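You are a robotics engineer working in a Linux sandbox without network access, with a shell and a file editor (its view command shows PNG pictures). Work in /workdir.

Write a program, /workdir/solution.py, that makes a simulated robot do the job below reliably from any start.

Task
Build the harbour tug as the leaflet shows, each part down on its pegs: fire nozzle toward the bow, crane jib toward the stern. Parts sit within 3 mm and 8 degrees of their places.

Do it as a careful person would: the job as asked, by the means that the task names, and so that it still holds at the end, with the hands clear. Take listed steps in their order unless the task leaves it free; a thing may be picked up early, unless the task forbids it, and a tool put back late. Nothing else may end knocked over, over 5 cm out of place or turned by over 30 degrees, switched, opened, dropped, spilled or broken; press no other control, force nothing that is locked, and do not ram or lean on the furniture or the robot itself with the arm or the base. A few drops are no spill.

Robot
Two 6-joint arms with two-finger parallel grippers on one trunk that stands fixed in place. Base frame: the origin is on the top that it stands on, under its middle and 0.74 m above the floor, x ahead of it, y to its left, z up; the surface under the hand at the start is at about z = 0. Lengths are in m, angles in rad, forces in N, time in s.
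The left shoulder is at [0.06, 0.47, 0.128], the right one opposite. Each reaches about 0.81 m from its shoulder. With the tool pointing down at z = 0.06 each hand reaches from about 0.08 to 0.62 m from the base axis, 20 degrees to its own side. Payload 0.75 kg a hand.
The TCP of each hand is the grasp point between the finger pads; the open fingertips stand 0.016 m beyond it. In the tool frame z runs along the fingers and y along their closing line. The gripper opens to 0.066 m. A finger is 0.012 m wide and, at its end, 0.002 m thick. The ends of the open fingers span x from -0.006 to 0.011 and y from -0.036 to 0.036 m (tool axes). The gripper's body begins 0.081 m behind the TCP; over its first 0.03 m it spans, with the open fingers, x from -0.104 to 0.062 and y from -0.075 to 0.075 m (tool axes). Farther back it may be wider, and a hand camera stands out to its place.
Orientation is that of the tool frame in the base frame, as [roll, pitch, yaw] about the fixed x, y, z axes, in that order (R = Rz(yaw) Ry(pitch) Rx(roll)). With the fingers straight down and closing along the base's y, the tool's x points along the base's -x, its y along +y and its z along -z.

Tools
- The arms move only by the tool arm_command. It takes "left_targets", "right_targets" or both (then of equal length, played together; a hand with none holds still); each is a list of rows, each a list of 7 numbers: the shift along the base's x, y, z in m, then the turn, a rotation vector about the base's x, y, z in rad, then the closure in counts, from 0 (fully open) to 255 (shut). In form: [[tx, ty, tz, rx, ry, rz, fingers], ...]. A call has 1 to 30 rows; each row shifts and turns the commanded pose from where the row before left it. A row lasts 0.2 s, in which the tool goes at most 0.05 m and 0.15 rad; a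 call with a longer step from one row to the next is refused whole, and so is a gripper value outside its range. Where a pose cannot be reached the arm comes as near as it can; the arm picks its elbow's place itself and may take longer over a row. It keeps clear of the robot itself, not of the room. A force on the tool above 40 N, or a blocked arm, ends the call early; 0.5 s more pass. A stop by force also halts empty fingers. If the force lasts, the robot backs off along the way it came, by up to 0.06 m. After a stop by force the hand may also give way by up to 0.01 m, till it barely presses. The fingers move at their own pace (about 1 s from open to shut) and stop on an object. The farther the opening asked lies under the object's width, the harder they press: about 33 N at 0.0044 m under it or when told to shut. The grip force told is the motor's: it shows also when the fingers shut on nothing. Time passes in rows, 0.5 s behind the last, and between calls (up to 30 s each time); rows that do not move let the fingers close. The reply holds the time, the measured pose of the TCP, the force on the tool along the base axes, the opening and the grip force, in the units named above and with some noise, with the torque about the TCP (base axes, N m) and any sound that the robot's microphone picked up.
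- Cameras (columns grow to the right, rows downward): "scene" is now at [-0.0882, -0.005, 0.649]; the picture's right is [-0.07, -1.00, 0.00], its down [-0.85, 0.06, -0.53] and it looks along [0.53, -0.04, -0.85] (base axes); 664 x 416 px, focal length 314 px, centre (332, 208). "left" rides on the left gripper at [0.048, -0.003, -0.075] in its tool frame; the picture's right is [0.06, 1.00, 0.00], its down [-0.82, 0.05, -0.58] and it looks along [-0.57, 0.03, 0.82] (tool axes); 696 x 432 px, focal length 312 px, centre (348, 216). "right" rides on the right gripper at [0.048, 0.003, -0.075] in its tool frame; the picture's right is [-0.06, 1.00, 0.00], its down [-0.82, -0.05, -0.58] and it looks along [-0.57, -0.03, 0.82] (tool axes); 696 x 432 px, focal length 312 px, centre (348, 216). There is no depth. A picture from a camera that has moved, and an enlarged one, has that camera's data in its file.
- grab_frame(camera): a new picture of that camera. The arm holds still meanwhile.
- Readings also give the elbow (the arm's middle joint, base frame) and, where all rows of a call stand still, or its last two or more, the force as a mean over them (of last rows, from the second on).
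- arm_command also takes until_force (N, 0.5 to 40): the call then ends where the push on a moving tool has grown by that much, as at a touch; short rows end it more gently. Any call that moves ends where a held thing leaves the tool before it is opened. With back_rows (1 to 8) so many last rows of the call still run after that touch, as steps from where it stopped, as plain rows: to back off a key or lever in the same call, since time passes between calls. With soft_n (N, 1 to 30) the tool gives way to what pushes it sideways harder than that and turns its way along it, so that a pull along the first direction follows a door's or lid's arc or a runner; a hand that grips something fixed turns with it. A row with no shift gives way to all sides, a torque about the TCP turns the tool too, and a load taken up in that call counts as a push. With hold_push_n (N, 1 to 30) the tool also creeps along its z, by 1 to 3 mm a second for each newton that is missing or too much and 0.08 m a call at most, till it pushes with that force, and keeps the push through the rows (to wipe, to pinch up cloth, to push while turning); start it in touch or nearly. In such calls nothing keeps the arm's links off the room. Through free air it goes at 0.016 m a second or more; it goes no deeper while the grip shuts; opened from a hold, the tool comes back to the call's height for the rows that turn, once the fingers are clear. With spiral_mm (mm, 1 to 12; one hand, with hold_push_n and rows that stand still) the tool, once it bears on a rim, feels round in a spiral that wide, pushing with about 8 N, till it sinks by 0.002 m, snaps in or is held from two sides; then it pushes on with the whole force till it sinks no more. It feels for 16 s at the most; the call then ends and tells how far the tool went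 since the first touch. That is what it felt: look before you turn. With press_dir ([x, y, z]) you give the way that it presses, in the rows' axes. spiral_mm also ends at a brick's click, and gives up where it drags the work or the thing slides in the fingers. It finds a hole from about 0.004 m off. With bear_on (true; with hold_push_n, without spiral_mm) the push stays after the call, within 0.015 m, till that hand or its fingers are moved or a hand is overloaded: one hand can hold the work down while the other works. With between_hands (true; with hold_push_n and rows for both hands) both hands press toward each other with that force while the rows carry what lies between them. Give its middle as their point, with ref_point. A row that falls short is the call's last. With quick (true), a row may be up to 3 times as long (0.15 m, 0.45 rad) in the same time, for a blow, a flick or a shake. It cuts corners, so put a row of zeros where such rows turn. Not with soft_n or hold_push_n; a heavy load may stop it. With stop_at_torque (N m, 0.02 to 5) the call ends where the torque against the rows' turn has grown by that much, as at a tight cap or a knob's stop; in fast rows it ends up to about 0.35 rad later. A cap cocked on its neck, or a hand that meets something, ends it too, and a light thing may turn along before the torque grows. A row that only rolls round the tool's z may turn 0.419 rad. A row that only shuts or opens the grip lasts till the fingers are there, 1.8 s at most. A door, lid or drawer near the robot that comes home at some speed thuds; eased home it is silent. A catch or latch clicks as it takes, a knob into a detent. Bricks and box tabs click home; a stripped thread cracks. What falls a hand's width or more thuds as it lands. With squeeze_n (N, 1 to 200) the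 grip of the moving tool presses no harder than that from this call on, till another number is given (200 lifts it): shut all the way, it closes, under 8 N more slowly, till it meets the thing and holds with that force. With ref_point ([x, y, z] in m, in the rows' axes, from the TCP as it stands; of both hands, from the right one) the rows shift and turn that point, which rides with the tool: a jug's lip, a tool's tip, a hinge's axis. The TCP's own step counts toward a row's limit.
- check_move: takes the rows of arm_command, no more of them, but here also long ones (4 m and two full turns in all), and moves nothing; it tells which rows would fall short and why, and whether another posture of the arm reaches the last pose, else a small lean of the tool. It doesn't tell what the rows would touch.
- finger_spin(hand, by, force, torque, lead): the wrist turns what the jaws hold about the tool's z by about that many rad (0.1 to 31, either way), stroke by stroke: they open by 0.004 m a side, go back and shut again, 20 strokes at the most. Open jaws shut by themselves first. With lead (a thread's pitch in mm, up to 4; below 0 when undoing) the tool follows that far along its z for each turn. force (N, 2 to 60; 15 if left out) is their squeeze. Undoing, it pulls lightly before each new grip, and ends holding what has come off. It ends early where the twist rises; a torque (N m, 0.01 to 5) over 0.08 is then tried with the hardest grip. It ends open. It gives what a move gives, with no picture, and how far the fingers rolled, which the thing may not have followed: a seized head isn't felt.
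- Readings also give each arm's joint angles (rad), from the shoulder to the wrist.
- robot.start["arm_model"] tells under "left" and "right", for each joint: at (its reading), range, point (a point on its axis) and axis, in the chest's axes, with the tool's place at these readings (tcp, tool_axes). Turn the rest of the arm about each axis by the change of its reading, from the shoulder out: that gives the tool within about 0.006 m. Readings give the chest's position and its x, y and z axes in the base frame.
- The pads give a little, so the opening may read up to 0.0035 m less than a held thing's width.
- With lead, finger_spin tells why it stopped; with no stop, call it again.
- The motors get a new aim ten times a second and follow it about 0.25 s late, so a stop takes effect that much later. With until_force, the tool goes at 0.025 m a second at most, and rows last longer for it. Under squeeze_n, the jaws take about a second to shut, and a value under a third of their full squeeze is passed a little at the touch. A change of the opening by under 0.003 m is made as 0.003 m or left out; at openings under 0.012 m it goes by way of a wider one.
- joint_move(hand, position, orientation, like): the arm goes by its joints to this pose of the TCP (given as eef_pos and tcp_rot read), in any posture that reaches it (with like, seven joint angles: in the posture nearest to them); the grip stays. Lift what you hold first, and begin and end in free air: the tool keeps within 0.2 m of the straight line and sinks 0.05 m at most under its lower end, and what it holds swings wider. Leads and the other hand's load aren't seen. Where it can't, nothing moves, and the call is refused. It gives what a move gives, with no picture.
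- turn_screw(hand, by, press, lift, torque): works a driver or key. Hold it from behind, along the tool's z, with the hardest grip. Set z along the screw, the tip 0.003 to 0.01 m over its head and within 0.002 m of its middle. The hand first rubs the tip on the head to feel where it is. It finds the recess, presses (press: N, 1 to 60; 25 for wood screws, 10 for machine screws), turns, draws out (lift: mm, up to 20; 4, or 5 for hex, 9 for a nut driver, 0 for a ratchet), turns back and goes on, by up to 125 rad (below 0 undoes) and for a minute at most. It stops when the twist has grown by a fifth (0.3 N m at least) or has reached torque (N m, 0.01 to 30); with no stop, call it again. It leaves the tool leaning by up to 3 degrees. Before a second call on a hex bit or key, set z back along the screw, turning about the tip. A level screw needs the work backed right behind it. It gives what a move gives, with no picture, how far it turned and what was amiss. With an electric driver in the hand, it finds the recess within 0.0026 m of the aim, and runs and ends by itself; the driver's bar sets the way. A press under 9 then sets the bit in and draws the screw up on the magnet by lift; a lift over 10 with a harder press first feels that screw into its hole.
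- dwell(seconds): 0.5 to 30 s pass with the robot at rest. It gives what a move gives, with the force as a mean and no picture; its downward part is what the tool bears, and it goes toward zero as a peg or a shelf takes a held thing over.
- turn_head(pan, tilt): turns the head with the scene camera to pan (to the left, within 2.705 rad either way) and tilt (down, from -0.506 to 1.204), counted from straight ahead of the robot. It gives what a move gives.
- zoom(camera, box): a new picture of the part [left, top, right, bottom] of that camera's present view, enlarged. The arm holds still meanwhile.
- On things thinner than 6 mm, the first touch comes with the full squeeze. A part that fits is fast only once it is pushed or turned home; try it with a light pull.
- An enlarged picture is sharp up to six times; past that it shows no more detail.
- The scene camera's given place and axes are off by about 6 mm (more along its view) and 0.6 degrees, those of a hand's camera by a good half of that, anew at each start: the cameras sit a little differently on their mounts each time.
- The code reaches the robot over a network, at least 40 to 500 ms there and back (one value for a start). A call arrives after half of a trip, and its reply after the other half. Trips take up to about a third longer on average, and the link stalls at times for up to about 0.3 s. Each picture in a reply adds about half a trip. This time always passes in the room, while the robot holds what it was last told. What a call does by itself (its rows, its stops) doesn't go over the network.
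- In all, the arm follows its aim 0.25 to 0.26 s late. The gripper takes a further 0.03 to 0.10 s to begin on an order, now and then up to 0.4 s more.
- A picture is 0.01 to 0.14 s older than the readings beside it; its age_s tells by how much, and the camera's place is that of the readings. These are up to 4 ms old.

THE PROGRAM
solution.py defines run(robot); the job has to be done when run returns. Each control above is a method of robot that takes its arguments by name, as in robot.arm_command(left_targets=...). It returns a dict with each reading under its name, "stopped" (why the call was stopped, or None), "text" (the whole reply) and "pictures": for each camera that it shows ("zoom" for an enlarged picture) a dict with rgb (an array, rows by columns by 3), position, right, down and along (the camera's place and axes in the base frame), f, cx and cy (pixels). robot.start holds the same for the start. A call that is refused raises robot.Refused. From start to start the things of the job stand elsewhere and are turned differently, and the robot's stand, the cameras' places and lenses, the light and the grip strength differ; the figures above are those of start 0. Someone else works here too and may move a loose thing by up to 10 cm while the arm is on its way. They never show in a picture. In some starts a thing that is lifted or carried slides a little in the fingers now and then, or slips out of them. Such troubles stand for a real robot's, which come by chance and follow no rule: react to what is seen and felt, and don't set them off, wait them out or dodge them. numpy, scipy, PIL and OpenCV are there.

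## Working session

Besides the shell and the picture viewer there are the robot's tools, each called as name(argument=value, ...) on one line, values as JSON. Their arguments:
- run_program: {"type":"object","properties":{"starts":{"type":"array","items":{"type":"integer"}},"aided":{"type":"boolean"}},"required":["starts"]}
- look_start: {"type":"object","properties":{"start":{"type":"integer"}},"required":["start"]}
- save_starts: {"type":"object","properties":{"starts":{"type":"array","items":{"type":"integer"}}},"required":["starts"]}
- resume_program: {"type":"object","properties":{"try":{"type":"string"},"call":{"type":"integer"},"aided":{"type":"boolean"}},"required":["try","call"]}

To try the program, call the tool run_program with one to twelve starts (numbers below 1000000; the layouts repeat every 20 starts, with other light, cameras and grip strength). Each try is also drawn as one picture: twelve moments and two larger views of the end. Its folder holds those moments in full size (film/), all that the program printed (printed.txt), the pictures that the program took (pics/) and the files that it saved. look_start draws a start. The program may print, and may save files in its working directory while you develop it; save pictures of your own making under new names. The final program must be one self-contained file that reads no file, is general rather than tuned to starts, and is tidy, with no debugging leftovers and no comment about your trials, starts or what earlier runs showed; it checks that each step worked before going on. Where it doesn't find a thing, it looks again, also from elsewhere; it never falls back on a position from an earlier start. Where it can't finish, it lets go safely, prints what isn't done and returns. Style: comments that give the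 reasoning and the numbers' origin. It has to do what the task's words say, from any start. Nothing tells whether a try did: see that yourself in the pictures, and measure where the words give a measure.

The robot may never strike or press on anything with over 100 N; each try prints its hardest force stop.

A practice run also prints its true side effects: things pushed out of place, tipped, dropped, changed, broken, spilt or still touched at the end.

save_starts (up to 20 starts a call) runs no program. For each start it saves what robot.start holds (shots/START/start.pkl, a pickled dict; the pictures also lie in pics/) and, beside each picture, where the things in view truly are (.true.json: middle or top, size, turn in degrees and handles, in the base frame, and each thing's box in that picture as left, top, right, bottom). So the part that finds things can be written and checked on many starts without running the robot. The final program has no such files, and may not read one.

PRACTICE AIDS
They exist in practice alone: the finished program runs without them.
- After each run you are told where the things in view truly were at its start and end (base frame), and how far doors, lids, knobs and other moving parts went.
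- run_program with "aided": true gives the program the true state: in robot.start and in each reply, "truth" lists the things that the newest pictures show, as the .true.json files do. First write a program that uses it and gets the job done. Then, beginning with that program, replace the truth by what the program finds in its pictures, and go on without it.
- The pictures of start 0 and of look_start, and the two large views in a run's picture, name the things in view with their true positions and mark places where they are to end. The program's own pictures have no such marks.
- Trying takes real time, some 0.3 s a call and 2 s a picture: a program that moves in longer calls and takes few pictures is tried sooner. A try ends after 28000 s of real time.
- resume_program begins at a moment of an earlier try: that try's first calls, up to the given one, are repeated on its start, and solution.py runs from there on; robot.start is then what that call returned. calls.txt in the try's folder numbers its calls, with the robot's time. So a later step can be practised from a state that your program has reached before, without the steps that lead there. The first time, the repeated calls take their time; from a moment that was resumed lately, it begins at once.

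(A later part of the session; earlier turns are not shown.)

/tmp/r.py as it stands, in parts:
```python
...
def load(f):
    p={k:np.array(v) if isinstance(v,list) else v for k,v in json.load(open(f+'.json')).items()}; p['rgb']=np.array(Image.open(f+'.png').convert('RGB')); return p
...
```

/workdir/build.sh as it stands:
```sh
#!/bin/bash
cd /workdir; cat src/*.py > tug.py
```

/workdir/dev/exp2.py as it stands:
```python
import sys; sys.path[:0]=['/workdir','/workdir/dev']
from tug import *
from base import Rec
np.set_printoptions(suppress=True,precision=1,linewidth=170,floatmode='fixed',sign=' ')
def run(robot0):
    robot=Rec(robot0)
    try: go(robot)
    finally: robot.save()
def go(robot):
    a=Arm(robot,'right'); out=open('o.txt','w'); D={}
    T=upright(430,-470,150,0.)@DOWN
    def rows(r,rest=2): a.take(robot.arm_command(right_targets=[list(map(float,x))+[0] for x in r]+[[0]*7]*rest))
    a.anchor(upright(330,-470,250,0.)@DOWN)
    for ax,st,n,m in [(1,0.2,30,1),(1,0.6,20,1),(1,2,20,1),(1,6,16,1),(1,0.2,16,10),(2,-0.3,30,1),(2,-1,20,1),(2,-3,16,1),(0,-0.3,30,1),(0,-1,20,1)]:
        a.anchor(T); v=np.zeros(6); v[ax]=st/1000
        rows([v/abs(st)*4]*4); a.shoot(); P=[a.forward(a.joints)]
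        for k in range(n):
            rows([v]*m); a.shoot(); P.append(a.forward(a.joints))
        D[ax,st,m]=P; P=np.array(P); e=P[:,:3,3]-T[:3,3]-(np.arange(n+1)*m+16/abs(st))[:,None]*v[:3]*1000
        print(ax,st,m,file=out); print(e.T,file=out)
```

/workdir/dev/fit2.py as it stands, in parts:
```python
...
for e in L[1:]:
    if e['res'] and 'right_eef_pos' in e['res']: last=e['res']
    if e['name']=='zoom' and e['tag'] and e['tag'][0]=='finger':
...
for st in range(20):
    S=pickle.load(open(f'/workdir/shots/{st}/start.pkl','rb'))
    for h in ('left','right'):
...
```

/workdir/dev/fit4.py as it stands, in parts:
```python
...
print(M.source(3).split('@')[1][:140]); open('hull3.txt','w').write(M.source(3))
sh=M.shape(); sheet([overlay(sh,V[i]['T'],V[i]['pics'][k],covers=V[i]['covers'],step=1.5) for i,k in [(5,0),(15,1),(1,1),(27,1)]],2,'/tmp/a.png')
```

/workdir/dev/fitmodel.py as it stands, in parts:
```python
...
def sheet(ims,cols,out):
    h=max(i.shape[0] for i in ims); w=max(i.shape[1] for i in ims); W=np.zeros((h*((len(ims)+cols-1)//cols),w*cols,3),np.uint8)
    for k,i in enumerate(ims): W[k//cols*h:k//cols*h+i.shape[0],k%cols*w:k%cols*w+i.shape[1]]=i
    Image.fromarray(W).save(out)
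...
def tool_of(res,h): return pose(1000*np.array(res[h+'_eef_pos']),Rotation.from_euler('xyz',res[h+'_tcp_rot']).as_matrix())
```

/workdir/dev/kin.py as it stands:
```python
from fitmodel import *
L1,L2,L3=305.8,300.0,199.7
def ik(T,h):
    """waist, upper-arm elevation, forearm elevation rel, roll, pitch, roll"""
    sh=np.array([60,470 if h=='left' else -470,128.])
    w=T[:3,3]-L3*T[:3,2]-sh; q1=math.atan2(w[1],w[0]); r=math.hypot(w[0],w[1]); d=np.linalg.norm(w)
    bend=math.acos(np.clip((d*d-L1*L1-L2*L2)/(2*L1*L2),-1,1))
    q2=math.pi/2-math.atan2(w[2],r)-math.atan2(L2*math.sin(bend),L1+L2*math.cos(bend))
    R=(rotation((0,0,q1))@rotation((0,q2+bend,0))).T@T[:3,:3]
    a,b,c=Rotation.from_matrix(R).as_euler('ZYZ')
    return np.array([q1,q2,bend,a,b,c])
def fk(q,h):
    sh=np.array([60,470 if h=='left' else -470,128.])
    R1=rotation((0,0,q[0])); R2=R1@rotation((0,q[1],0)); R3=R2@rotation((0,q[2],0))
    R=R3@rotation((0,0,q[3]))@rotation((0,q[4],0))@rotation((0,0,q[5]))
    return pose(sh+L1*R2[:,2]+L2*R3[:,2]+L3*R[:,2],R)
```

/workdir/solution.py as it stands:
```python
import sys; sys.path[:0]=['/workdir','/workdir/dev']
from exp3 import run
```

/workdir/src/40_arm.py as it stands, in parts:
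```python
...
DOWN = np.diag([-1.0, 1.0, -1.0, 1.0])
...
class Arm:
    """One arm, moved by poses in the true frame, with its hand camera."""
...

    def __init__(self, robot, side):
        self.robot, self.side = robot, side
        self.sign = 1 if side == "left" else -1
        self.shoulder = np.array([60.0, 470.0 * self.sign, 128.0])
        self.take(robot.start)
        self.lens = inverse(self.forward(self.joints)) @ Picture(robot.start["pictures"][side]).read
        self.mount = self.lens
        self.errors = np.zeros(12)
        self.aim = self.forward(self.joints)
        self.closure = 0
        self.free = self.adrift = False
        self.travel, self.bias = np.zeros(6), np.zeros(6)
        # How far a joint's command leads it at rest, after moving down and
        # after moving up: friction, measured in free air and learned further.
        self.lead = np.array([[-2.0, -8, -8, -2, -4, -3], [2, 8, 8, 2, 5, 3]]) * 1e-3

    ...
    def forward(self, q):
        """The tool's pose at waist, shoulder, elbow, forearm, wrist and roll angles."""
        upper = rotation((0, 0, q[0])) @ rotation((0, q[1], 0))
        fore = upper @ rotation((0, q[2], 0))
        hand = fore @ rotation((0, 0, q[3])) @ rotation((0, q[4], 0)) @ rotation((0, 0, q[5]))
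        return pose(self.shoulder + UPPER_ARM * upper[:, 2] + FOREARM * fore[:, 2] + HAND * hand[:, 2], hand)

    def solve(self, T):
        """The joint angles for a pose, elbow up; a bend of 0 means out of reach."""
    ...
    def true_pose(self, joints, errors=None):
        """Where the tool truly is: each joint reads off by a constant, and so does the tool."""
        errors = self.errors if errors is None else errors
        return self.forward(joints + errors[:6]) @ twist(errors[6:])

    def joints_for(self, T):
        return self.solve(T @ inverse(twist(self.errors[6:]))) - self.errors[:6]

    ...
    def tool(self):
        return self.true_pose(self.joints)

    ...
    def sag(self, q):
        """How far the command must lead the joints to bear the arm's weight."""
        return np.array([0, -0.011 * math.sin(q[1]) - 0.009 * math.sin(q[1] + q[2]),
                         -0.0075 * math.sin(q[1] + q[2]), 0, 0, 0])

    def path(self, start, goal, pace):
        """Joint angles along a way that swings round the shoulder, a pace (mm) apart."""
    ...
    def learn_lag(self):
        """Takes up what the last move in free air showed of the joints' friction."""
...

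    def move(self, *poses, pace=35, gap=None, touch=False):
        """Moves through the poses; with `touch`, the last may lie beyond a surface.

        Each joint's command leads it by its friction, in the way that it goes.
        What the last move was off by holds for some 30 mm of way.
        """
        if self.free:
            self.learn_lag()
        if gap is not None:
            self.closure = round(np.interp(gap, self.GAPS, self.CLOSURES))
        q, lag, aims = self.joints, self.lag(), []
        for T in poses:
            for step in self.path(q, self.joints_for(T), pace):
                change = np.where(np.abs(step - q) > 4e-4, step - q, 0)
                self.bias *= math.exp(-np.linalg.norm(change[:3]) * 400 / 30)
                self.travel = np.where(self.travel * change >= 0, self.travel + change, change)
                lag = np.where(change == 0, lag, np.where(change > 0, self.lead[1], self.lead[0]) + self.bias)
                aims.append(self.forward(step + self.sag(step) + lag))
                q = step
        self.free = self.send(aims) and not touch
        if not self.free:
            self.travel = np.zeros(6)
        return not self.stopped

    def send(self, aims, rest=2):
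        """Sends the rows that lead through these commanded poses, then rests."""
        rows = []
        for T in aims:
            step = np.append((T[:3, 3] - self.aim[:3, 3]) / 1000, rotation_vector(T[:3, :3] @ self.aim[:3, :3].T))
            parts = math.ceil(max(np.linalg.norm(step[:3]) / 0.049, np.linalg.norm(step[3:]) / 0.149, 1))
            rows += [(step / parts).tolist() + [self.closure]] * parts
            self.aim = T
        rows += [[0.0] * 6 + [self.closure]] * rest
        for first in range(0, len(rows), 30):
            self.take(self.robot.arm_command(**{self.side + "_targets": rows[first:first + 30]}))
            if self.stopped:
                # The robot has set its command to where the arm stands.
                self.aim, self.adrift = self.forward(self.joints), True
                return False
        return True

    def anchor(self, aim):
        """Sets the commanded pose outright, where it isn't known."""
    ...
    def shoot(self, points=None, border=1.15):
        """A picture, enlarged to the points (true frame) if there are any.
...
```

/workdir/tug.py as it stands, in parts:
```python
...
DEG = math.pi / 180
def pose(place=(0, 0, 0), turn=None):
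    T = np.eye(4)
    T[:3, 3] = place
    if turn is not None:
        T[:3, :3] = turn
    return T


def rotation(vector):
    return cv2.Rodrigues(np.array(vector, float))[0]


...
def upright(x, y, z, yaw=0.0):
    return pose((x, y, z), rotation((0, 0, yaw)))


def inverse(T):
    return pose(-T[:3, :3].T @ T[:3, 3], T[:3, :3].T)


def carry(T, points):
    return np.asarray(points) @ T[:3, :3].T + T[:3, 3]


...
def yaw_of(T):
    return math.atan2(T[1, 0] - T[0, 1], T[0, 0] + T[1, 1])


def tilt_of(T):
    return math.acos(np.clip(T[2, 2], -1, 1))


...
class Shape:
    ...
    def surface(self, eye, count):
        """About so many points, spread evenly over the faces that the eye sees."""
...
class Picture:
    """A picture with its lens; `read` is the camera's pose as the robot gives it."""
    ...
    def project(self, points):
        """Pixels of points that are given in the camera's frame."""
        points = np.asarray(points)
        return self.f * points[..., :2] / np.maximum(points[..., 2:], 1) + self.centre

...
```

```bash
cd /workdir && tail -n +140 runs/011*/printed.txt | sed "s/'truth'.*//" | cut -c1-420
```

```text
    9.5 [-0.35 -0.1   8.65 -0.1   0.3   0.06] [0.34, 0.47, 2.1] [] None
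    9.5 [-0.02  0.66  6.55  0.17  0.02  0.1 ] [4.44, 8.36, 0.5] [] None
    9.5 [-1.55  0.74  7.49  0.07  0.36  0.18] [2.16, 4.27, -2.85] [] None
    4.5 [ 0.05  0.19  4.55 -0.17 -0.19 -0.32] [3.37, 5.14, 2.35] [] None
  held q 0.73 [ 0.02 -0.13 -0.23] [-0.17 -0.01  0.1 ]
    0 [ 0.59  0.28  2.84 -0.23 -0.41 -0.34] [1.76, 2.63, 3.11] [] None
    -3 [ 0.62  0.21  0.62 -0.27 -0.51 -0.35] [0.43, 1.08, 3.35] [] None
    -8 [ 0.52  0.14  0.17 -0.3  -0.57 -0.37] [0.75, -0.55, 13.35] [] None
    -16 [ 0.79 -0.06 -0.22 -0.7  -1.28 -0.42] [-2.08, -6.16, 23.91] [] None
  held q 0.73 [-0.2   0.35 -0.2 ] [-0.13  0.03  0.05]
    relax [ 0.73 -0.2   0.18 -0.72 -1.28 -0.19] [0.99, 0.77, -2.29] [] None
  hull q 0.75 [-0.29 -0.1  -0.15 -0.01  0.    0.03]
  RESULT q 0.74 [ 0.12 -0.1   0.47 -0.01 -0.23 -0.03]
lifeboat seen q 0.81 [ 244.43 -505.62    0.55] yaw 76.1 tilt 0.25
  at grasp [-0.65  0.31  0.34 -0.1  -0.19 -0.01] 1
  gap 15.6
  held q 0.73 [-0.09  0.44  0.34] [-0.13  0.03 -0.08]
  held q 0.77 [ 0.19 -0.11 -0.15] [-0.18 -0.08  0.18]
  hull q 0.63 [ 0.18 -0.02  0.58 -0.09  0.06  0.1 ]
    15 [ 0.16  1.12 14.42 -0.29  0.   -0.04] [0.48, 0.93, 2.88] [] None
    9.5 [-0.    1.31 10.34 -0.29 -0.29 -0.06] [0.1, 1.56, 3.54] [] None
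    9.5 [-0.89  3.51  8.45  0.33  0.19 -0.01] [-2.7, -8.27, -1.47] [] None
    9.5 [ 0.88  1.83 10.76  0.06 -0.08 -0.01] [-0.15, -0.72, -2.68] [] None
    9.5 [ 0.6   0.27  8.69 -0.39 -0.21 -0.06] [2.9, 8.67, -0.15] [] None
    4.5 [-0.09  1.84  6.85 -0.04 -0.18 -0.15] [1.53, 3.39, 11.9] [] None
  held q 0.76 [-0.1   0.06 -0.04] [ 0.13  0.05 -0.17]
    0 [-0.18  0.54 -0.1  -0.05 -0.24 -0.29] [1.75, 2.58, 4.58] [] None
    -3 [-0.13  0.53 -0.27 -0.06 -0.27 -0.29] [2.45, 3.97, 11.4] [] None
    -8 [ 0.64  0.28 -0.24 -0.16 -0.7  -0.27] [1.06, -0.23, 17.59] [] None
    -16 [ 1.27  0.13 -0.65 -0.33 -1.56 -0.36] [-2.61, -10.07, 26.56] [] None
  held q 0.75 [-0.31  1.8  -0.13] [ 0.42  0.08 -0.36]
    relax [ 0.92  0.25 -0.24 -0.35 -1.58 -0.02] [1.05, 3.34, -0.49] [] None
  hull q 0.71 [ 0.03 -0.29  0.58 -0.01  0.13  0.03]
  RESULT q 0.76 [0.07 0.32 0.2  0.25 0.47 0.13]
life raft seen q 0.76 [ 421.5  -135.81    0.27] yaw -177.0 tilt 0.05
  at grasp [-0.69  0.55 -0.62  0.44 -0.04  0.28] 0
  gap 13.3
  held q 0.75 [-0.49  0.16  0.35] [0.16 0.02 0.06]
  held q 0.76 [ 0.07  0.02 -0.02] [-0.02 -0.01  0.  ]
  hull q 0.58 [-0.25  0.03 -0.43 -0.22 -0.15 -0.03]
    15 [-2.23  2.73 15.05  0.23  0.24  0.11] [0.45, 0.74, 3.01] [] None
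    9.5 [-2.44 -0.09  8.41  0.01 -0.07  0.06] [-0.35, -1.01, 1.56] [] None
    4.5 [-2.41  0.04  7.64  0.17  0.08 -0.45] [1.52, 3.27, 11.35] [] None
  held q 0.77 [ 0.02  0.01 -0.  ] [-0.  0. -0.]
    0 [-3.57  0.66  7.16  0.39  0.59 -0.8 ] [-0.95, -0.94, 16.26] [] None
    11 [ 0.31 -0.21 12.36  0.02 -0.12 -0.6 ] [0.47, 0.85, -4.79] [] None
    9 [ 0.15  0.03  8.39  0.27  0.28 -0.23] [1.26, 1.63, 2.33] [] None
    4 [-0.06 -0.23  6.78  0.18  0.15  0.02] [-2.89, -4.26, 6.4] [] None
    -3 [-0.63  0.49  0.88  0.01  0.28  0.17] [-0.22, 0.47, 10.35] [] None
    -8 [-0.82  0.75  0.83  0.27  0.46  0.35] [-3.93, -4.46, 19.45] [] None
    -16 [-1.06  1.23  0.03  0.58  0.94  0.26] [-8.46, -9.99, 31.46] [] None
  held q 0.76 [-0.44  0.83  0.02] [ 0.23  0.09 -0.52]
    relax [-1.08  1.2   0.35  0.62  0.95  0.24] [-0.93, 1.24, -0.84] [] None
  hull q 0.75 [ 0.46 -0.11 -0.55 -0.05 -0.05 -0.06]
  RESULT q 0.78 [-0.13  0.33  0.69  0.06 -0.02  0.14]
[[ 0.88 -9.01 -9.61 -2.   -0.54 -1.2 ]
 [ 2.83 12.64 -0.24  2.    2.61  3.14]] [[ -3.84 -10.35   2.75  -2.   -10.44   0.83]
 [  0.14  10.91  15.34   2.     0.27  -4.45]]
{'stopped': None, 'text': 'every row is in reach', 'every row is in reach': '', 
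{'stopped': None, 'text': "left hand would fall short: row 1 (row 1: the arm would meet the robot's body; short by 0.105 m and 0.0 rad; no clear posture reaches the last pose from here)", 'left hand would fall short': "row 1 (row 1: the arm would meet the robot's body; short by 0.105 m and 0.0 rad; no clear posture reaches the last pose from here)", 
{'stopped': None, 'text': 'left hand would fall short: row 1 (row 1: joint 5 at its end (1 is at the shoulder); short by 0.358 m and 0.0 rad; no clear posture reaches the last pose from here)', 'left hand would fall short': 'row 1 (row 1: joint 5 at its end (1 is at the shoulder); short by 0.358 m and 0.0 rad; no clear posture reaches the last pose from here)', 
```

View /workdir/runs/011_start6/film.png

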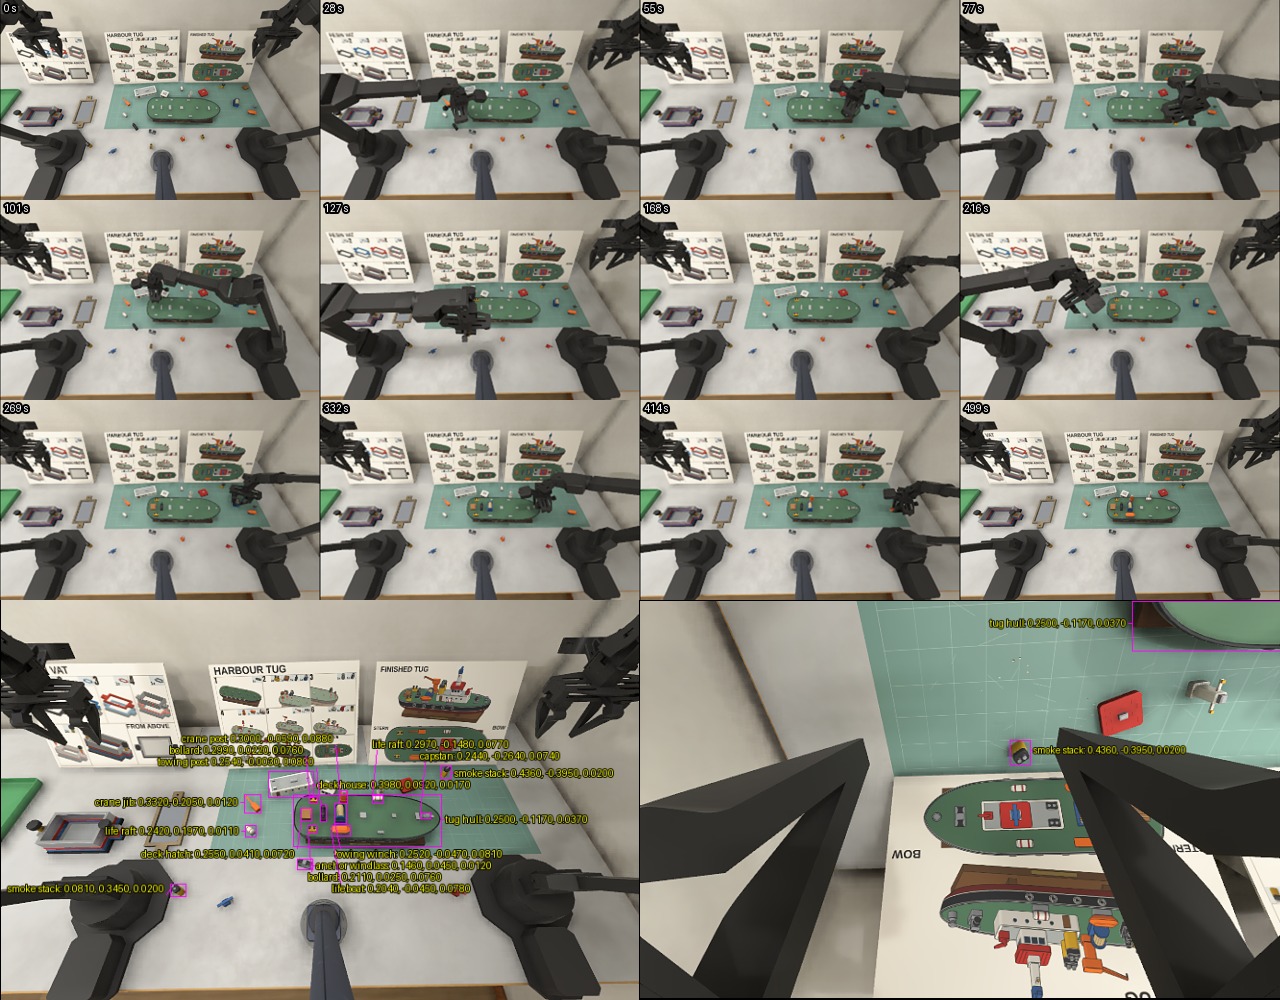

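```bash
cd /workdir && python3 - <<'EOF'
p='src/40_arm.py'; s=open(p).read()
a=s.index("    def move(self"); b=s.index("    def send(self")
s=s[:a]+'''    def move(self, *poses, pace=35, gap=None, touch=False):
        """Moves through the poses; with `touch`, the last may lie beyond a surface."""
        if gap is not None:
            self.closure = round(np.interp(gap, self.GAPS, self.CLOSURES))
        steps = [self.joints]
        for T in poses:
            steps += self.path(steps[-1], self.joints_for(T), pace)
        return self.follow(steps[1:], touch)

    def nudge(self, held, goal, rows=1, touch=False):
        """Brings a frame that rides on the tool to the goal's place and heading.

        Waist and elbow slip in jerks of a millimetre, so they stay as they are:
        the shoulder sets the height and the light wrist joints do the rest.
        """
        def miss(q):
            T = self.true_pose(q) @ held
            return np.append(goal[:3, 3] - T[:3, 3], yaw_of(goal @ inverse(T)))

        q, used = self.joints.copy(), [1, 3, 4, 5]
        for _ in range(2):
            slopes = np.array([(miss(q) - miss(q + 1e-5 * np.eye(6)[j])) / 1e-5 for j in used]).T
            q[used] += np.linalg.solve(slopes, miss(q))
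        return self.follow(np.linspace(self.joints, q, rows + 1)[1:], touch)

    def follow(self, steps, touch):
        """Leads the joints through these angles, each by its friction in the way that it goes.

        What the last move was off by holds for some 30 mm of way.
        """
        if self.free:
            self.learn_lag()
        q, lag, aims = self.joints, self.lag(), []
        for step in steps:
            change = np.where(np.abs(step - q) * len(steps) ** 0.5 > self.LEAST, step - q, 0)
            self.bias *= math.exp(-np.linalg.norm(change[:3]) * 400 / 30)
            self.travel = np.where(self.travel * change >= 0, self.travel + change, change)
            low, high = self.lead + self.bias
            slack = self.SLACK * (high - low).clip(min=0)
            lag = np.where(change == 0, np.clip(lag, low + slack, high - slack), np.where(change > 0, high, low))
            aims.append(self.forward(step + self.sag(step) + lag))
            q = step
        self.free = self.send(aims) and not touch
        if not self.free:
            self.travel = np.zeros(6)
        return not self.stopped

'''+s[b:]
s=s.replace("    def __init__(self, robot, side):","    LEAST = np.array([1, 1, 1, 0.7, 0.7, 4]) * 1e-3\n    SLACK = 0.25\n\n    def __init__(self, robot, side):")
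open(p,'w').write(s)
p='dev/exp2.py'; s=open(p).read()
a=s.index("def go(robot)")
s=s[:a]+'''def go(robot):
    out=open('o.txt','w'); rng=np.random.default_rng(0)
    np.set_printoptions(precision=2)
    H=pose((4,0,18),DOWN[:3,:3])
    for h in ('right','left'):
      a=Arm(robot,h); a.anchor(upright(330,470*a.sign,250,0.)@DOWN); R=[]
      for k in range(16):
        a.SLACK=(0,0.25)[k%2]
        r=rng.uniform(280,560); az=-a.sign*rng.uniform(0.5,1.2); S=upright(60+r*math.cos(az),470*a.sign+r*math.sin(az),100,az+rng.uniform(-2,2))
        E=[]
        def rep(z):
            a.shoot(); e=(a.tool@H)[:3,3]-S[:3,3]-(0,0,z); E.append(rotation((0,0,-az))@e)
        G=lambda z:pose((0,0,z))@S
        a.move(G(70)@inverse(H),G(30)@inverse(H)); rep(30)
        a.move(G(14)@inverse(H),pace=8); rep(14)
        a.nudge(H,G(11)); rep(11)
        z=E[-1][2]+11; a.nudge(H,G(z)); rep(z)
        z+=E[-1][2]; a.nudge(H,G(z)); rep(z)
        a.nudge(H,G(5),3); rep(5)
        R.append(E); print(h,k%2,int(r),np.array(E).ravel(),round(tilt_of(a.tool@H)/DEG,1),file=out)
      R=np.array(R)
      for m in (0,1): print('rms',h,m,np.sqrt((R[m::2]**2).mean(0)).ravel(),file=out)
      print(a.lead*1000,file=out)
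      a.move(upright(330,470*a.sign,300,0.)@DOWN)
'''
open(p,'w').write(s)
EOF
./build.sh; sed -i 's/exp3/exp2/' solution.py
```

```text
(no output)
```

run_program(starts=[21], aided=true)

```text
start 21: the program ran to its end; ended at 390 s after 391 calls; force stops 0; side effects: none; picture: runs/012_start21/film.png
truly, at the start (base frame, m): tug hull middle [0.328, -0.045, 0.037], turned -89.0 degrees; deckhouse middle [0.39, 0.325, 0.017], turned 125.0 degrees; towing winch middle [0.257, -0.328, 0.015], turned 81.0 degrees; towing post middle [0.491, -0.007, 0.014], turned 165.0 degrees; deck hatch middle [0.385, -0.363, 0.006], turned 130.0 degrees; anchor windlass middle [0.132, -0.051, 0.012], turned -53.0 degrees; capstan middle [0.348, -0.437, 0.011], turned -44.0 degrees; bollard middle [0.248, 0.379, 0.01], turned -143.0 degrees; bollard middle [0.178, -0.405, 0.01], turned 60.0 degrees; life raft middle [0.39, -0.278, 0.011], turned -14.0 degrees; life raft middle [0.272, 0.21, 0.011], turned -72.0 degrees; lifeboat middle [0.327, -0.269, 0.012], turned -174.0 degrees; crane post middle [0.205, 0.253, 0.022], turned 97.0 degrees; crane jib middle [0.496, 0.439, 0.012], turned -131.0 degrees; smoke stack middle [0.115, 0.2, 0.02], turned 2.0 degrees; smoke stack middle [0.433, -0.363, 0.02], turned -86.0 degrees
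truly, at the end (base frame, m): tug hull middle [0.328, -0.045, 0.037], turned -89.0 degrees; deckhouse middle [0.39, 0.325, 0.017], turned 125.0 degrees; towing winch middle [0.257, -0.328, 0.015], turned 81.0 degrees; towing post middle [0.491, -0.007, 0.014], turned 165.0 degrees; deck hatch middle [0.385, -0.363, 0.006], turned 130.0 degrees; anchor windlass middle [0.132, -0.051, 0.012], turned -53.0 degrees; capstan middle [0.348, -0.437, 0.011], turned -44.0 degrees; bollard middle [0.248, 0.379, 0.01], turned -143.0 degrees; bollard middle [0.178, -0.405, 0.01], turned 60.0 degrees; life raft middle [0.39, -0.278, 0.011], turned -14.0 degrees; life raft middle [0.272, 0.21, 0.011], turned -72.0 degrees; lifeboat middle [0.327, -0.269, 0.012], turned -174.0 degrees; crane post middle [0.205, 0.253, 0.022], turned 97.0 degrees; crane jib middle [0.496, 0.439, 0.012], turned -131.0 degrees; smoke stack middle [0.115, 0.2, 0.02], turned 2.0 degrees; smoke stack middle [0.433, -0.363, 0.02], turned -86.0 degrees
```

```bash
cd /workdir && cat runs/012*/o.txt
```

```text
right 0 458 [-1.43  2.02  0.41 -0.46  0.06  0.43 -0.16 -0.84  0.76 -0.49 -0.22 -2.29 -0.59 -0.30 -0.19  0.46  0.55 -1.44] 0.7
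right 1 284 [ 1.01  0.28 -0.99  0.86  0.36  0.13 -0.68  0.58 -0.26  0.52 -0.10 -0.11 -1.00 -0.49 -0.05  1.42 -0.47 -1.06] 1.6
right 0 449 [-0.33  0.78  0.38  0.60 -0.05 -1.29 -0.81  0.13 -0.45  0.46 -0.03 -0.71 -0.08  0.23 -0.12 -1.00 -0.62 -0.52] 1.5
right 1 541 [-0.11  3.19 -6.46  0.00 -0.44 -2.61 -0.29 -0.55 -1.92  1.30 -0.13  0.31 -1.25  0.38 -1.69  0.13 -0.16  2.57] 0.4
right 0 520 [ 0.91 -1.64 -4.00  0.05 -0.67 -2.59 -0.15  0.21  0.67 -0.01 -0.39  0.08 -0.67  0.55  0.43  0.23 -0.74  1.14] 0.6
right 1 329 [-0.08 -0.86 -0.56 -0.31 -0.80  0.10  0.50 -0.64  0.79 -0.19  1.42 -0.25 -0.25 -1.24 -0.26  0.64  0.43  0.03] 1.3
right 0 363 [-0.11  0.45  0.99 -0.61  0.06 -0.88 -0.42  0.19 -0.38  0.08  0.34 -0.43 -0.25 -0.93 -0.67  0.32  0.51  0.85] 0.6
right 1 314 [ 1.38 -0.66 -1.24 -0.54 -0.55  0.60  0.67 -0.30 -0.83  0.13  0.21  0.06 -0.02 -0.13 -0.05  0.64 -0.21  0.64] 1.3
right 0 452 [ 0.54  0.77 -1.07  0.26  0.77  0.66  0.16 -0.24 -1.29 -0.17 -0.01 -0.27  0.71  0.65 -0.75  0.02 -0.19  0.83] 1.0
right 1 554 [  1.86 -21.74  19.33   0.88 -23.28  16.90  -2.55  -7.62  -6.30   0.32  -3.92  -3.51  -3.43  -0.18  -0.86   0.58  -0.74  -5.20] 8.6
right 0 472 [-0.93 -0.10 -5.62 -0.40  1.39 -0.73 -0.89 -1.27  0.77  0.23 -0.64 -0.73 -1.83  1.76 -0.69  0.94 -0.54  0.30] 0.2
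right 1 482 [-0.45  1.87 -1.37 -0.23 -1.02 -1.29 -0.53 -0.89 -1.38 -0.01  0.81  0.14  0.16  0.58 -0.06  0.49 -0.79  3.46] 0.3
right 0 416 [-1.06  3.12 -2.02  0.43 -0.14  0.80 -1.74  0.66 -1.73  0.96  0.13 -0.69 -1.58 -0.14 -0.62  1.36 -0.14 -0.50] 0.6
right 1 380 [-0.78  1.24 -0.63 -0.53  1.22 -0.80 -0.52 -0.47 -0.63  0.39 -0.76 -0.30 -1.18  0.99  0.05  1.80 -0.72  0.35] 0.6
right 0 446 [-2.11  0.62 -0.77  0.19 -0.69  0.83  0.80  0.01 -0.39 -2.35  0.97 -3.28  2.69 -0.04 -0.28 -0.53 -0.37 -0.87] 1.0
right 1 529 [ 1.09 -0.29 -0.99 -0.31  1.21 -4.96 -0.04 -0.60 -1.64  0.29  0.85  0.24 -0.97 -1.05 -1.25  0.75  0.55  3.56] 0.0
rms right 0 [ 1.10  1.51  2.62  0.42  0.66  1.21  0.82  0.60  0.92  0.94  0.46  1.49  1.34  0.78  0.52  0.74  0.50  0.88]
rms right 1 [ 1.03  7.82  7.26  0.54  8.27  6.32  1.02  2.75  2.49  0.54  1.56  1.26  1.45  0.74  0.81  0.95  0.55  2.74]
[[ -3.08 -10.79  -8.00  -1.66  -6.73  -3.63]
 [  3.36   9.09  10.61   4.99   5.00   7.04]]
left 0 303 [ 0.13 -0.18 -0.36  0.15 -0.16 -0.55 -0.33  0.04 -1.07  0.59  0.03 -0.73  0.11  0.03  0.16 -1.51  0.59 -1.10] 1.6
left 1 347 [ 2.58  0.10  0.56  0.36 -0.18 -0.49  0.23 -0.24 -0.04 -0.31 -0.19 -0.19  0.18  0.20 -0.20  0.36  0.45 -0.70] 1.3
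left 0 374 [ 0.82 -0.57 -1.01 -0.81  0.30  0.53 -0.62  0.37 -1.34 -0.67  0.32 -0.87  0.24 -0.87 -0.03  0.37  0.27 -1.33] 1.1
left 1 502 [ 0.29 -0.27  3.08 -0.37 -0.78 -1.51  0.48 -0.29  0.21 -0.54  0.46 -0.32  0.65  0.18 -0.11 -2.88  0.41 -2.09] 1.8
left 0 393 [ 1.21 -0.89  0.37 -0.18 -0.04  1.09  0.05  0.14 -0.44 -0.12 -0.29 -1.70 -0.34  0.26 -0.46  0.95 -0.67 -0.60] 0.9
left 1 442 [-1.09  2.01 -0.48 -0.50  0.46 -0.20 -0.48  0.26 -0.19  0.58 -0.21 -0.27 -2.27 -0.12  0.11  1.85 -0.57  1.32] 0.3
left 0 335 [-0.17  1.40 -2.13  0.10  0.85  0.85 -0.12 -0.30 -0.83 -0.34 -0.15 -0.97 -0.33  0.19 -0.56  0.07  0.20 -0.78] 1.3
left 1 309 [-0.75 -0.60 -1.29 -0.23 -0.24 -0.18  0.26  1.02 -0.15  0.26  0.17  0.17  0.14 -0.52 -0.45 -0.90  0.13  0.85] 1.4
left 0 403 [-0.93  1.26 -0.06  0.40  0.18  0.89 -1.14 -0.78 -0.56 -1.43 -0.27 -2.39 -0.31  0.83  0.00  2.14 -0.36  0.07] 0.6
left 1 399 [-0.86 -2.26  0.71  0.03  0.29 -0.09  0.40  0.29 -0.37 -0.56  0.14  0.01 -0.53 -0.59 -0.10  1.98  0.58  1.07] 0.4
left 0 545 [-1.13  1.00 -6.51  0.27  0.28 -3.38 -1.49 -1.29 -0.43  0.85 -0.51 -0.54 -1.09  0.41  0.09  1.29  0.25  5.14] 0.5
left 1 419 [-1.19  0.37  1.48 -0.70  0.34  0.19  0.44  0.20  0.77 -0.68 -0.57 -0.42 -0.35  0.40 -0.42  1.54 -0.15 -0.40] 0.6
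left 0 396 [-2.27  0.07  0.25  0.10  0.03 -0.26 -0.38 -0.14 -1.23 -0.46 -0.35 -0.86  0.47 -0.22  0.05  0.87  0.71  0.19] 1.1
left 1 540 [ 1.07  0.61 -3.31 -0.21 -0.98 -2.34  0.05 -0.41 -4.61 -0.02 -0.32 -0.00 -0.26  0.28  0.21 -0.67 -0.36  1.32] 0.5
left 0 539 [ 0.39 -0.34 -3.60 -0.22 -0.05 -2.16  0.08 -0.20  0.72  0.42 -0.18 -0.42 -0.82  1.32 -0.18  1.09 -0.16 -2.63] 0.7
left 1 521 [ 1.62 -1.51 -2.91 -0.68 -0.94 -1.98 -0.44  0.82 -1.93 -0.36  0.65 -0.02  1.20 -0.29 -0.09 -0.56 -0.02  3.82] 0.3
rms left 0 [ 1.10  0.85  2.77  0.36  0.35  1.56  0.72  0.57  0.89  0.72  0.30  1.23  0.55  0.66  0.27  1.20  0.45  2.16]
rms left 1 [ 1.34  1.24  2.06  0.44  0.61  1.23  0.38  0.53  1.80  0.46  0.39  0.23  0.97  0.36  0.25  1.57  0.39  1.77]
[[ -1.91 -17.24  -8.00  -2.00  -2.06  -0.95]
 [  2.43   9.53   6.08   2.00   5.00   2.25]]
```

```bash
cd /workdir/dev && cat > t4.py <<'EOF'
from kin import *
np.set_printoptions(suppress=True,precision=1,linewidth=190)
class R: pass
r=R(); r.start=pickle.load(open('/workdir/shots/6/start.pkl','rb'))
A={h:Arm(r,h) for h in ('left','right')}
for run in sys.argv[1:]:
  L=pickle.load(open(glob.glob(f'/workdir/runs/{run}*')[0]+'/log.pkl','rb')); aim={}; prev=L[0]['res']; X={'left':[],'right':[]}
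  for e in L[1:]:
    res=e['res']
    if res is None: continue
    if e['name']=='joint_move': aim[e['kw']['hand']]=pose(1000*np.array(e['kw']['position']),Rotation.from_euler('xyz',e['kw']['orientation']).as_matrix())
    if e['name']=='arm_command':
        h=list(e['kw'])[0].split('_')[0]; a=A[h]
        if res['stopped'] or 'out of reach' in res['text']: aim.pop(h,None)
        if h in aim:
            Q=[a.solve(aim[h])]
            for row in e['kw'][h+'_targets']: aim[h]=pose(aim[h][:3,3]+1000*np.array(row[:3]),rotation(row[3:6])@aim[h][:3,:3]); Q.append(a.solve(aim[h]))
            q=a.solve(tool_of(res,h)); dq=q-a.solve(tool_of(prev,h)); Q=np.array(Q); last=Q[-1]-Q[max(0,len(Q)-5)]
            if not any(e['kw'][h+'_targets'][-1][:6]) and abs(res[h+'_force'][2])<6.5: X[h].append((q,Q[-1]-q,np.where((last*dq>0)&(np.abs(dq)>0.01),dq,0)))
    if 'left_eef_pos' in res: prev=res
  for h in X:
    if len(X[h])<20: continue
    q,l,d=(np.array(x) for x in zip(*X[h])); print(run,h)
    for j in range(6):
        for s in (-1,1):
            k=(d[:,j]*s>0)&(np.abs(l[:,j])<0.05)&(tilt:=np.abs(q[:,1]+q[:,2]+q[:,4]-np.pi)<0.1)
            reach=(305.8*np.sin(q[:,1])+300*np.sin(q[:,1]+q[:,2])-420)/100
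            F=np.c_[np.ones(len(q)),reach][k]
            if k.sum()<6: continue
            c=np.linalg.lstsq(F,l[k,j],rcond=None)[0]; print('  j',j,'dir %2d'%s,'n %3d'%k.sum(),(c*1000).round(1),(np.std(F@c-l[k,j])*1000).round(1),end=' |')
        print()
EOF
python3 t4.py 012 011
```

```text
012 left

  j 1 dir -1 n   6 [-26.2  -7.9] 4.4 |  j 1 dir  1 n  25 [-3.4 -1.3] 2.0 |
  j 2 dir  1 n  26 [-1.5 -0.9] 6.7 |

  j 4 dir -1 n  28 [-3.6  1.6] 4.8 |

012 right

  j 1 dir  1 n  24 [-3.6 -0.6] 2.8 |
  j 2 dir  1 n  24 [1.7 1.9] 5.2 |
  j 3 dir  1 n   6 [-0.   6.7] 3.3 |
  j 4 dir -1 n  30 [-4.8 -1. ] 4.2 |

011 left

  j 1 dir -1 n  14 [-25.9  -7.7] 2.8 |  j 1 dir  1 n  11 [-0.5  0.8] 3.2 |
  j 2 dir -1 n  10 [-19.3  -1.3] 3.5 |  j 2 dir  1 n  15 [-4.6 -2.9] 5.6 |

  j 4 dir -1 n  16 [-2.2  2.6] 5.2 |  j 4 dir  1 n  11 [4.2 1.3] 2.2 |
  j 5 dir -1 n   8 [-1.4 -2.3] 4.4 |
011 right
  j 0 dir -1 n  10 [ 1.  -1.4] 7.7 |
  j 1 dir -1 n  18 [-28.1 -10. ] 5.5 |  j 1 dir  1 n  19 [-2.6 -4.1] 1.3 |
  j 2 dir -1 n  20 [-18.7  -0.2] 6.2 |  j 2 dir  1 n  31 [-4.9 -2.3] 5.8 |

  j 4 dir -1 n  33 [-1.1  3.5] 5.4 |  j 4 dir  1 n  16 [6.9 0.7] 3.8 |
  j 5 dir -1 n  11 [-4.2 -2.6] 8.6 |  j 5 dir  1 n  10 [-1.  -2.8] 4.8 |
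```

```bash
cd /workdir && python3 - <<'EOF'
p='src/40_arm.py'; s=open(p).read()
a=s.index("    def nudge(self"); b=s.index("    def follow(self")
s=s[:a]+s[b:]
open(p,'w').write(s)
EOF
cd dev; cat > t5.py <<'EOF'
from fitmodel import *
ims=[]
for st in range(20):
    S=pickle.load(open(f'/workdir/shots/{st}/start.pkl','rb')); p=Picture(S['pictures']['scene'])
    xs=np.arange(800,-150,-3.0); ys=np.arange(800,-800,-3.0); X,Y=np.meshgrid(xs,ys,indexing='ij')
    px=p.project(carry(inverse(p.read),np.stack([X,Y,0*X],-1))).astype(np.float32)
    im=cv2.remap(p.rgb.astype(np.uint8),px,None,cv2.INTER_LINEAR)
    for x in (0,500,600): im[int((800-x)/3),::4]=(255,0,255)
    for y in (-600,0,600): im[::4,int((800-y)/3)]=(255,0,255)
    cv2.putText(im,str(st),(5,25),0,0.8,(255,255,0),2); ims.append(im); print(st,p.read[:3,3].round(),round(p.f),S['head pan, tilt'],np.round(S['left_eef_pos'],2),np.round(S['right_eef_pos'],2))
sheet(ims,4,'/tmp/a.png')
EOF
python3 t5.py
```

```text
0 [-88.  -5. 649.] 314 [-0.068, 1.012] [0.29 0.03 0.24] [ 0.32 -0.27  0.3 ]
1 [-97.   6. 641.] 310 [0.087, 1.134] [0.35 0.05 0.24] [ 0.33 -0.25  0.28]
2 [-90. -10. 647.] 276 [-0.136, 1.037] [0.35 0.06 0.24] [ 0.34 -0.24  0.24]
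3 [-100.   -1.  638.] 289 [-0.01, 1.178] [0.35 0.04 0.24] [ 0.29 -0.21  0.3 ]
4 [-83. -15. 657.] 336 [-0.185, 0.906] [0.29 0.03 0.24] [ 0.36 -0.33  0.24]
5 [-102.   -5.  637.] 267 [-0.093, 1.201] [0.34 0.24 0.24] [ 0.35 -0.05  0.24]
6 [-86.  -0. 651.] 270 [-0.005, 0.986] [0.4  0.47 0.3 ] [ 0.37 -0.43  0.3 ]
7 [-98.   1. 640.] 321 [0.009, 1.141] [0.28 0.05 0.28] [ 0.3  -0.18  0.24]
8 [-99.  -1. 639.] 248 [-0.016, 1.161] [0.34 0.1  0.24] [ 0.31 -0.17  0.24]
9 [-92. -22. 648.] 316 [-0.309, 1.019] [0.29 0.01 0.24] [ 0.33 -0.32  0.24]
10 [-95. -10. 643.] 281 [-0.148, 1.105] [0.29 0.02 0.24] [ 0.31 -0.33  0.33]
11 [-84. -21. 657.] 339 [-0.267, 0.904] [0.4  0.47 0.29] [ 0.28 -0.36  0.3 ]
12 [-104.  -22.  638.] 307 [-0.379, 1.171] [0.4  0.47 0.26] [ 0.31 -0.44  0.27]
13 [-97. -31. 648.] 331 [-0.459, 1.033] [0.3  0.47 0.32] [ 0.28 -0.31  0.34]
14 [-93.  -9. 645.] 325 [-0.131, 1.07] [0.29 0.03 0.24] [ 0.31 -0.28  0.3 ]
15 [-98.   9. 636.] 269 [0.148, 1.157] [0.35 0.04 0.24] [ 0.37 -0.3   0.27]
16 [-87. -23. 654.] 339 [-0.309, 0.946] [0.3  0.47 0.32] [ 0.31 -0.43  0.33]
17 [-89.  -8. 649.] 333 [-0.106, 1.014] [0.34 0.11 0.24] [ 0.32 -0.14  0.24]
18 [-93. -19. 646.] 258 [-0.272, 1.054] [0.4  0.47 0.3 ] [ 0.35 -0.39  0.3 ]
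19 [-101.  -28.  641.] 338 [-0.449, 1.114] [0.3  0.47 0.33] [ 0.33 -0.44  0.33]
```

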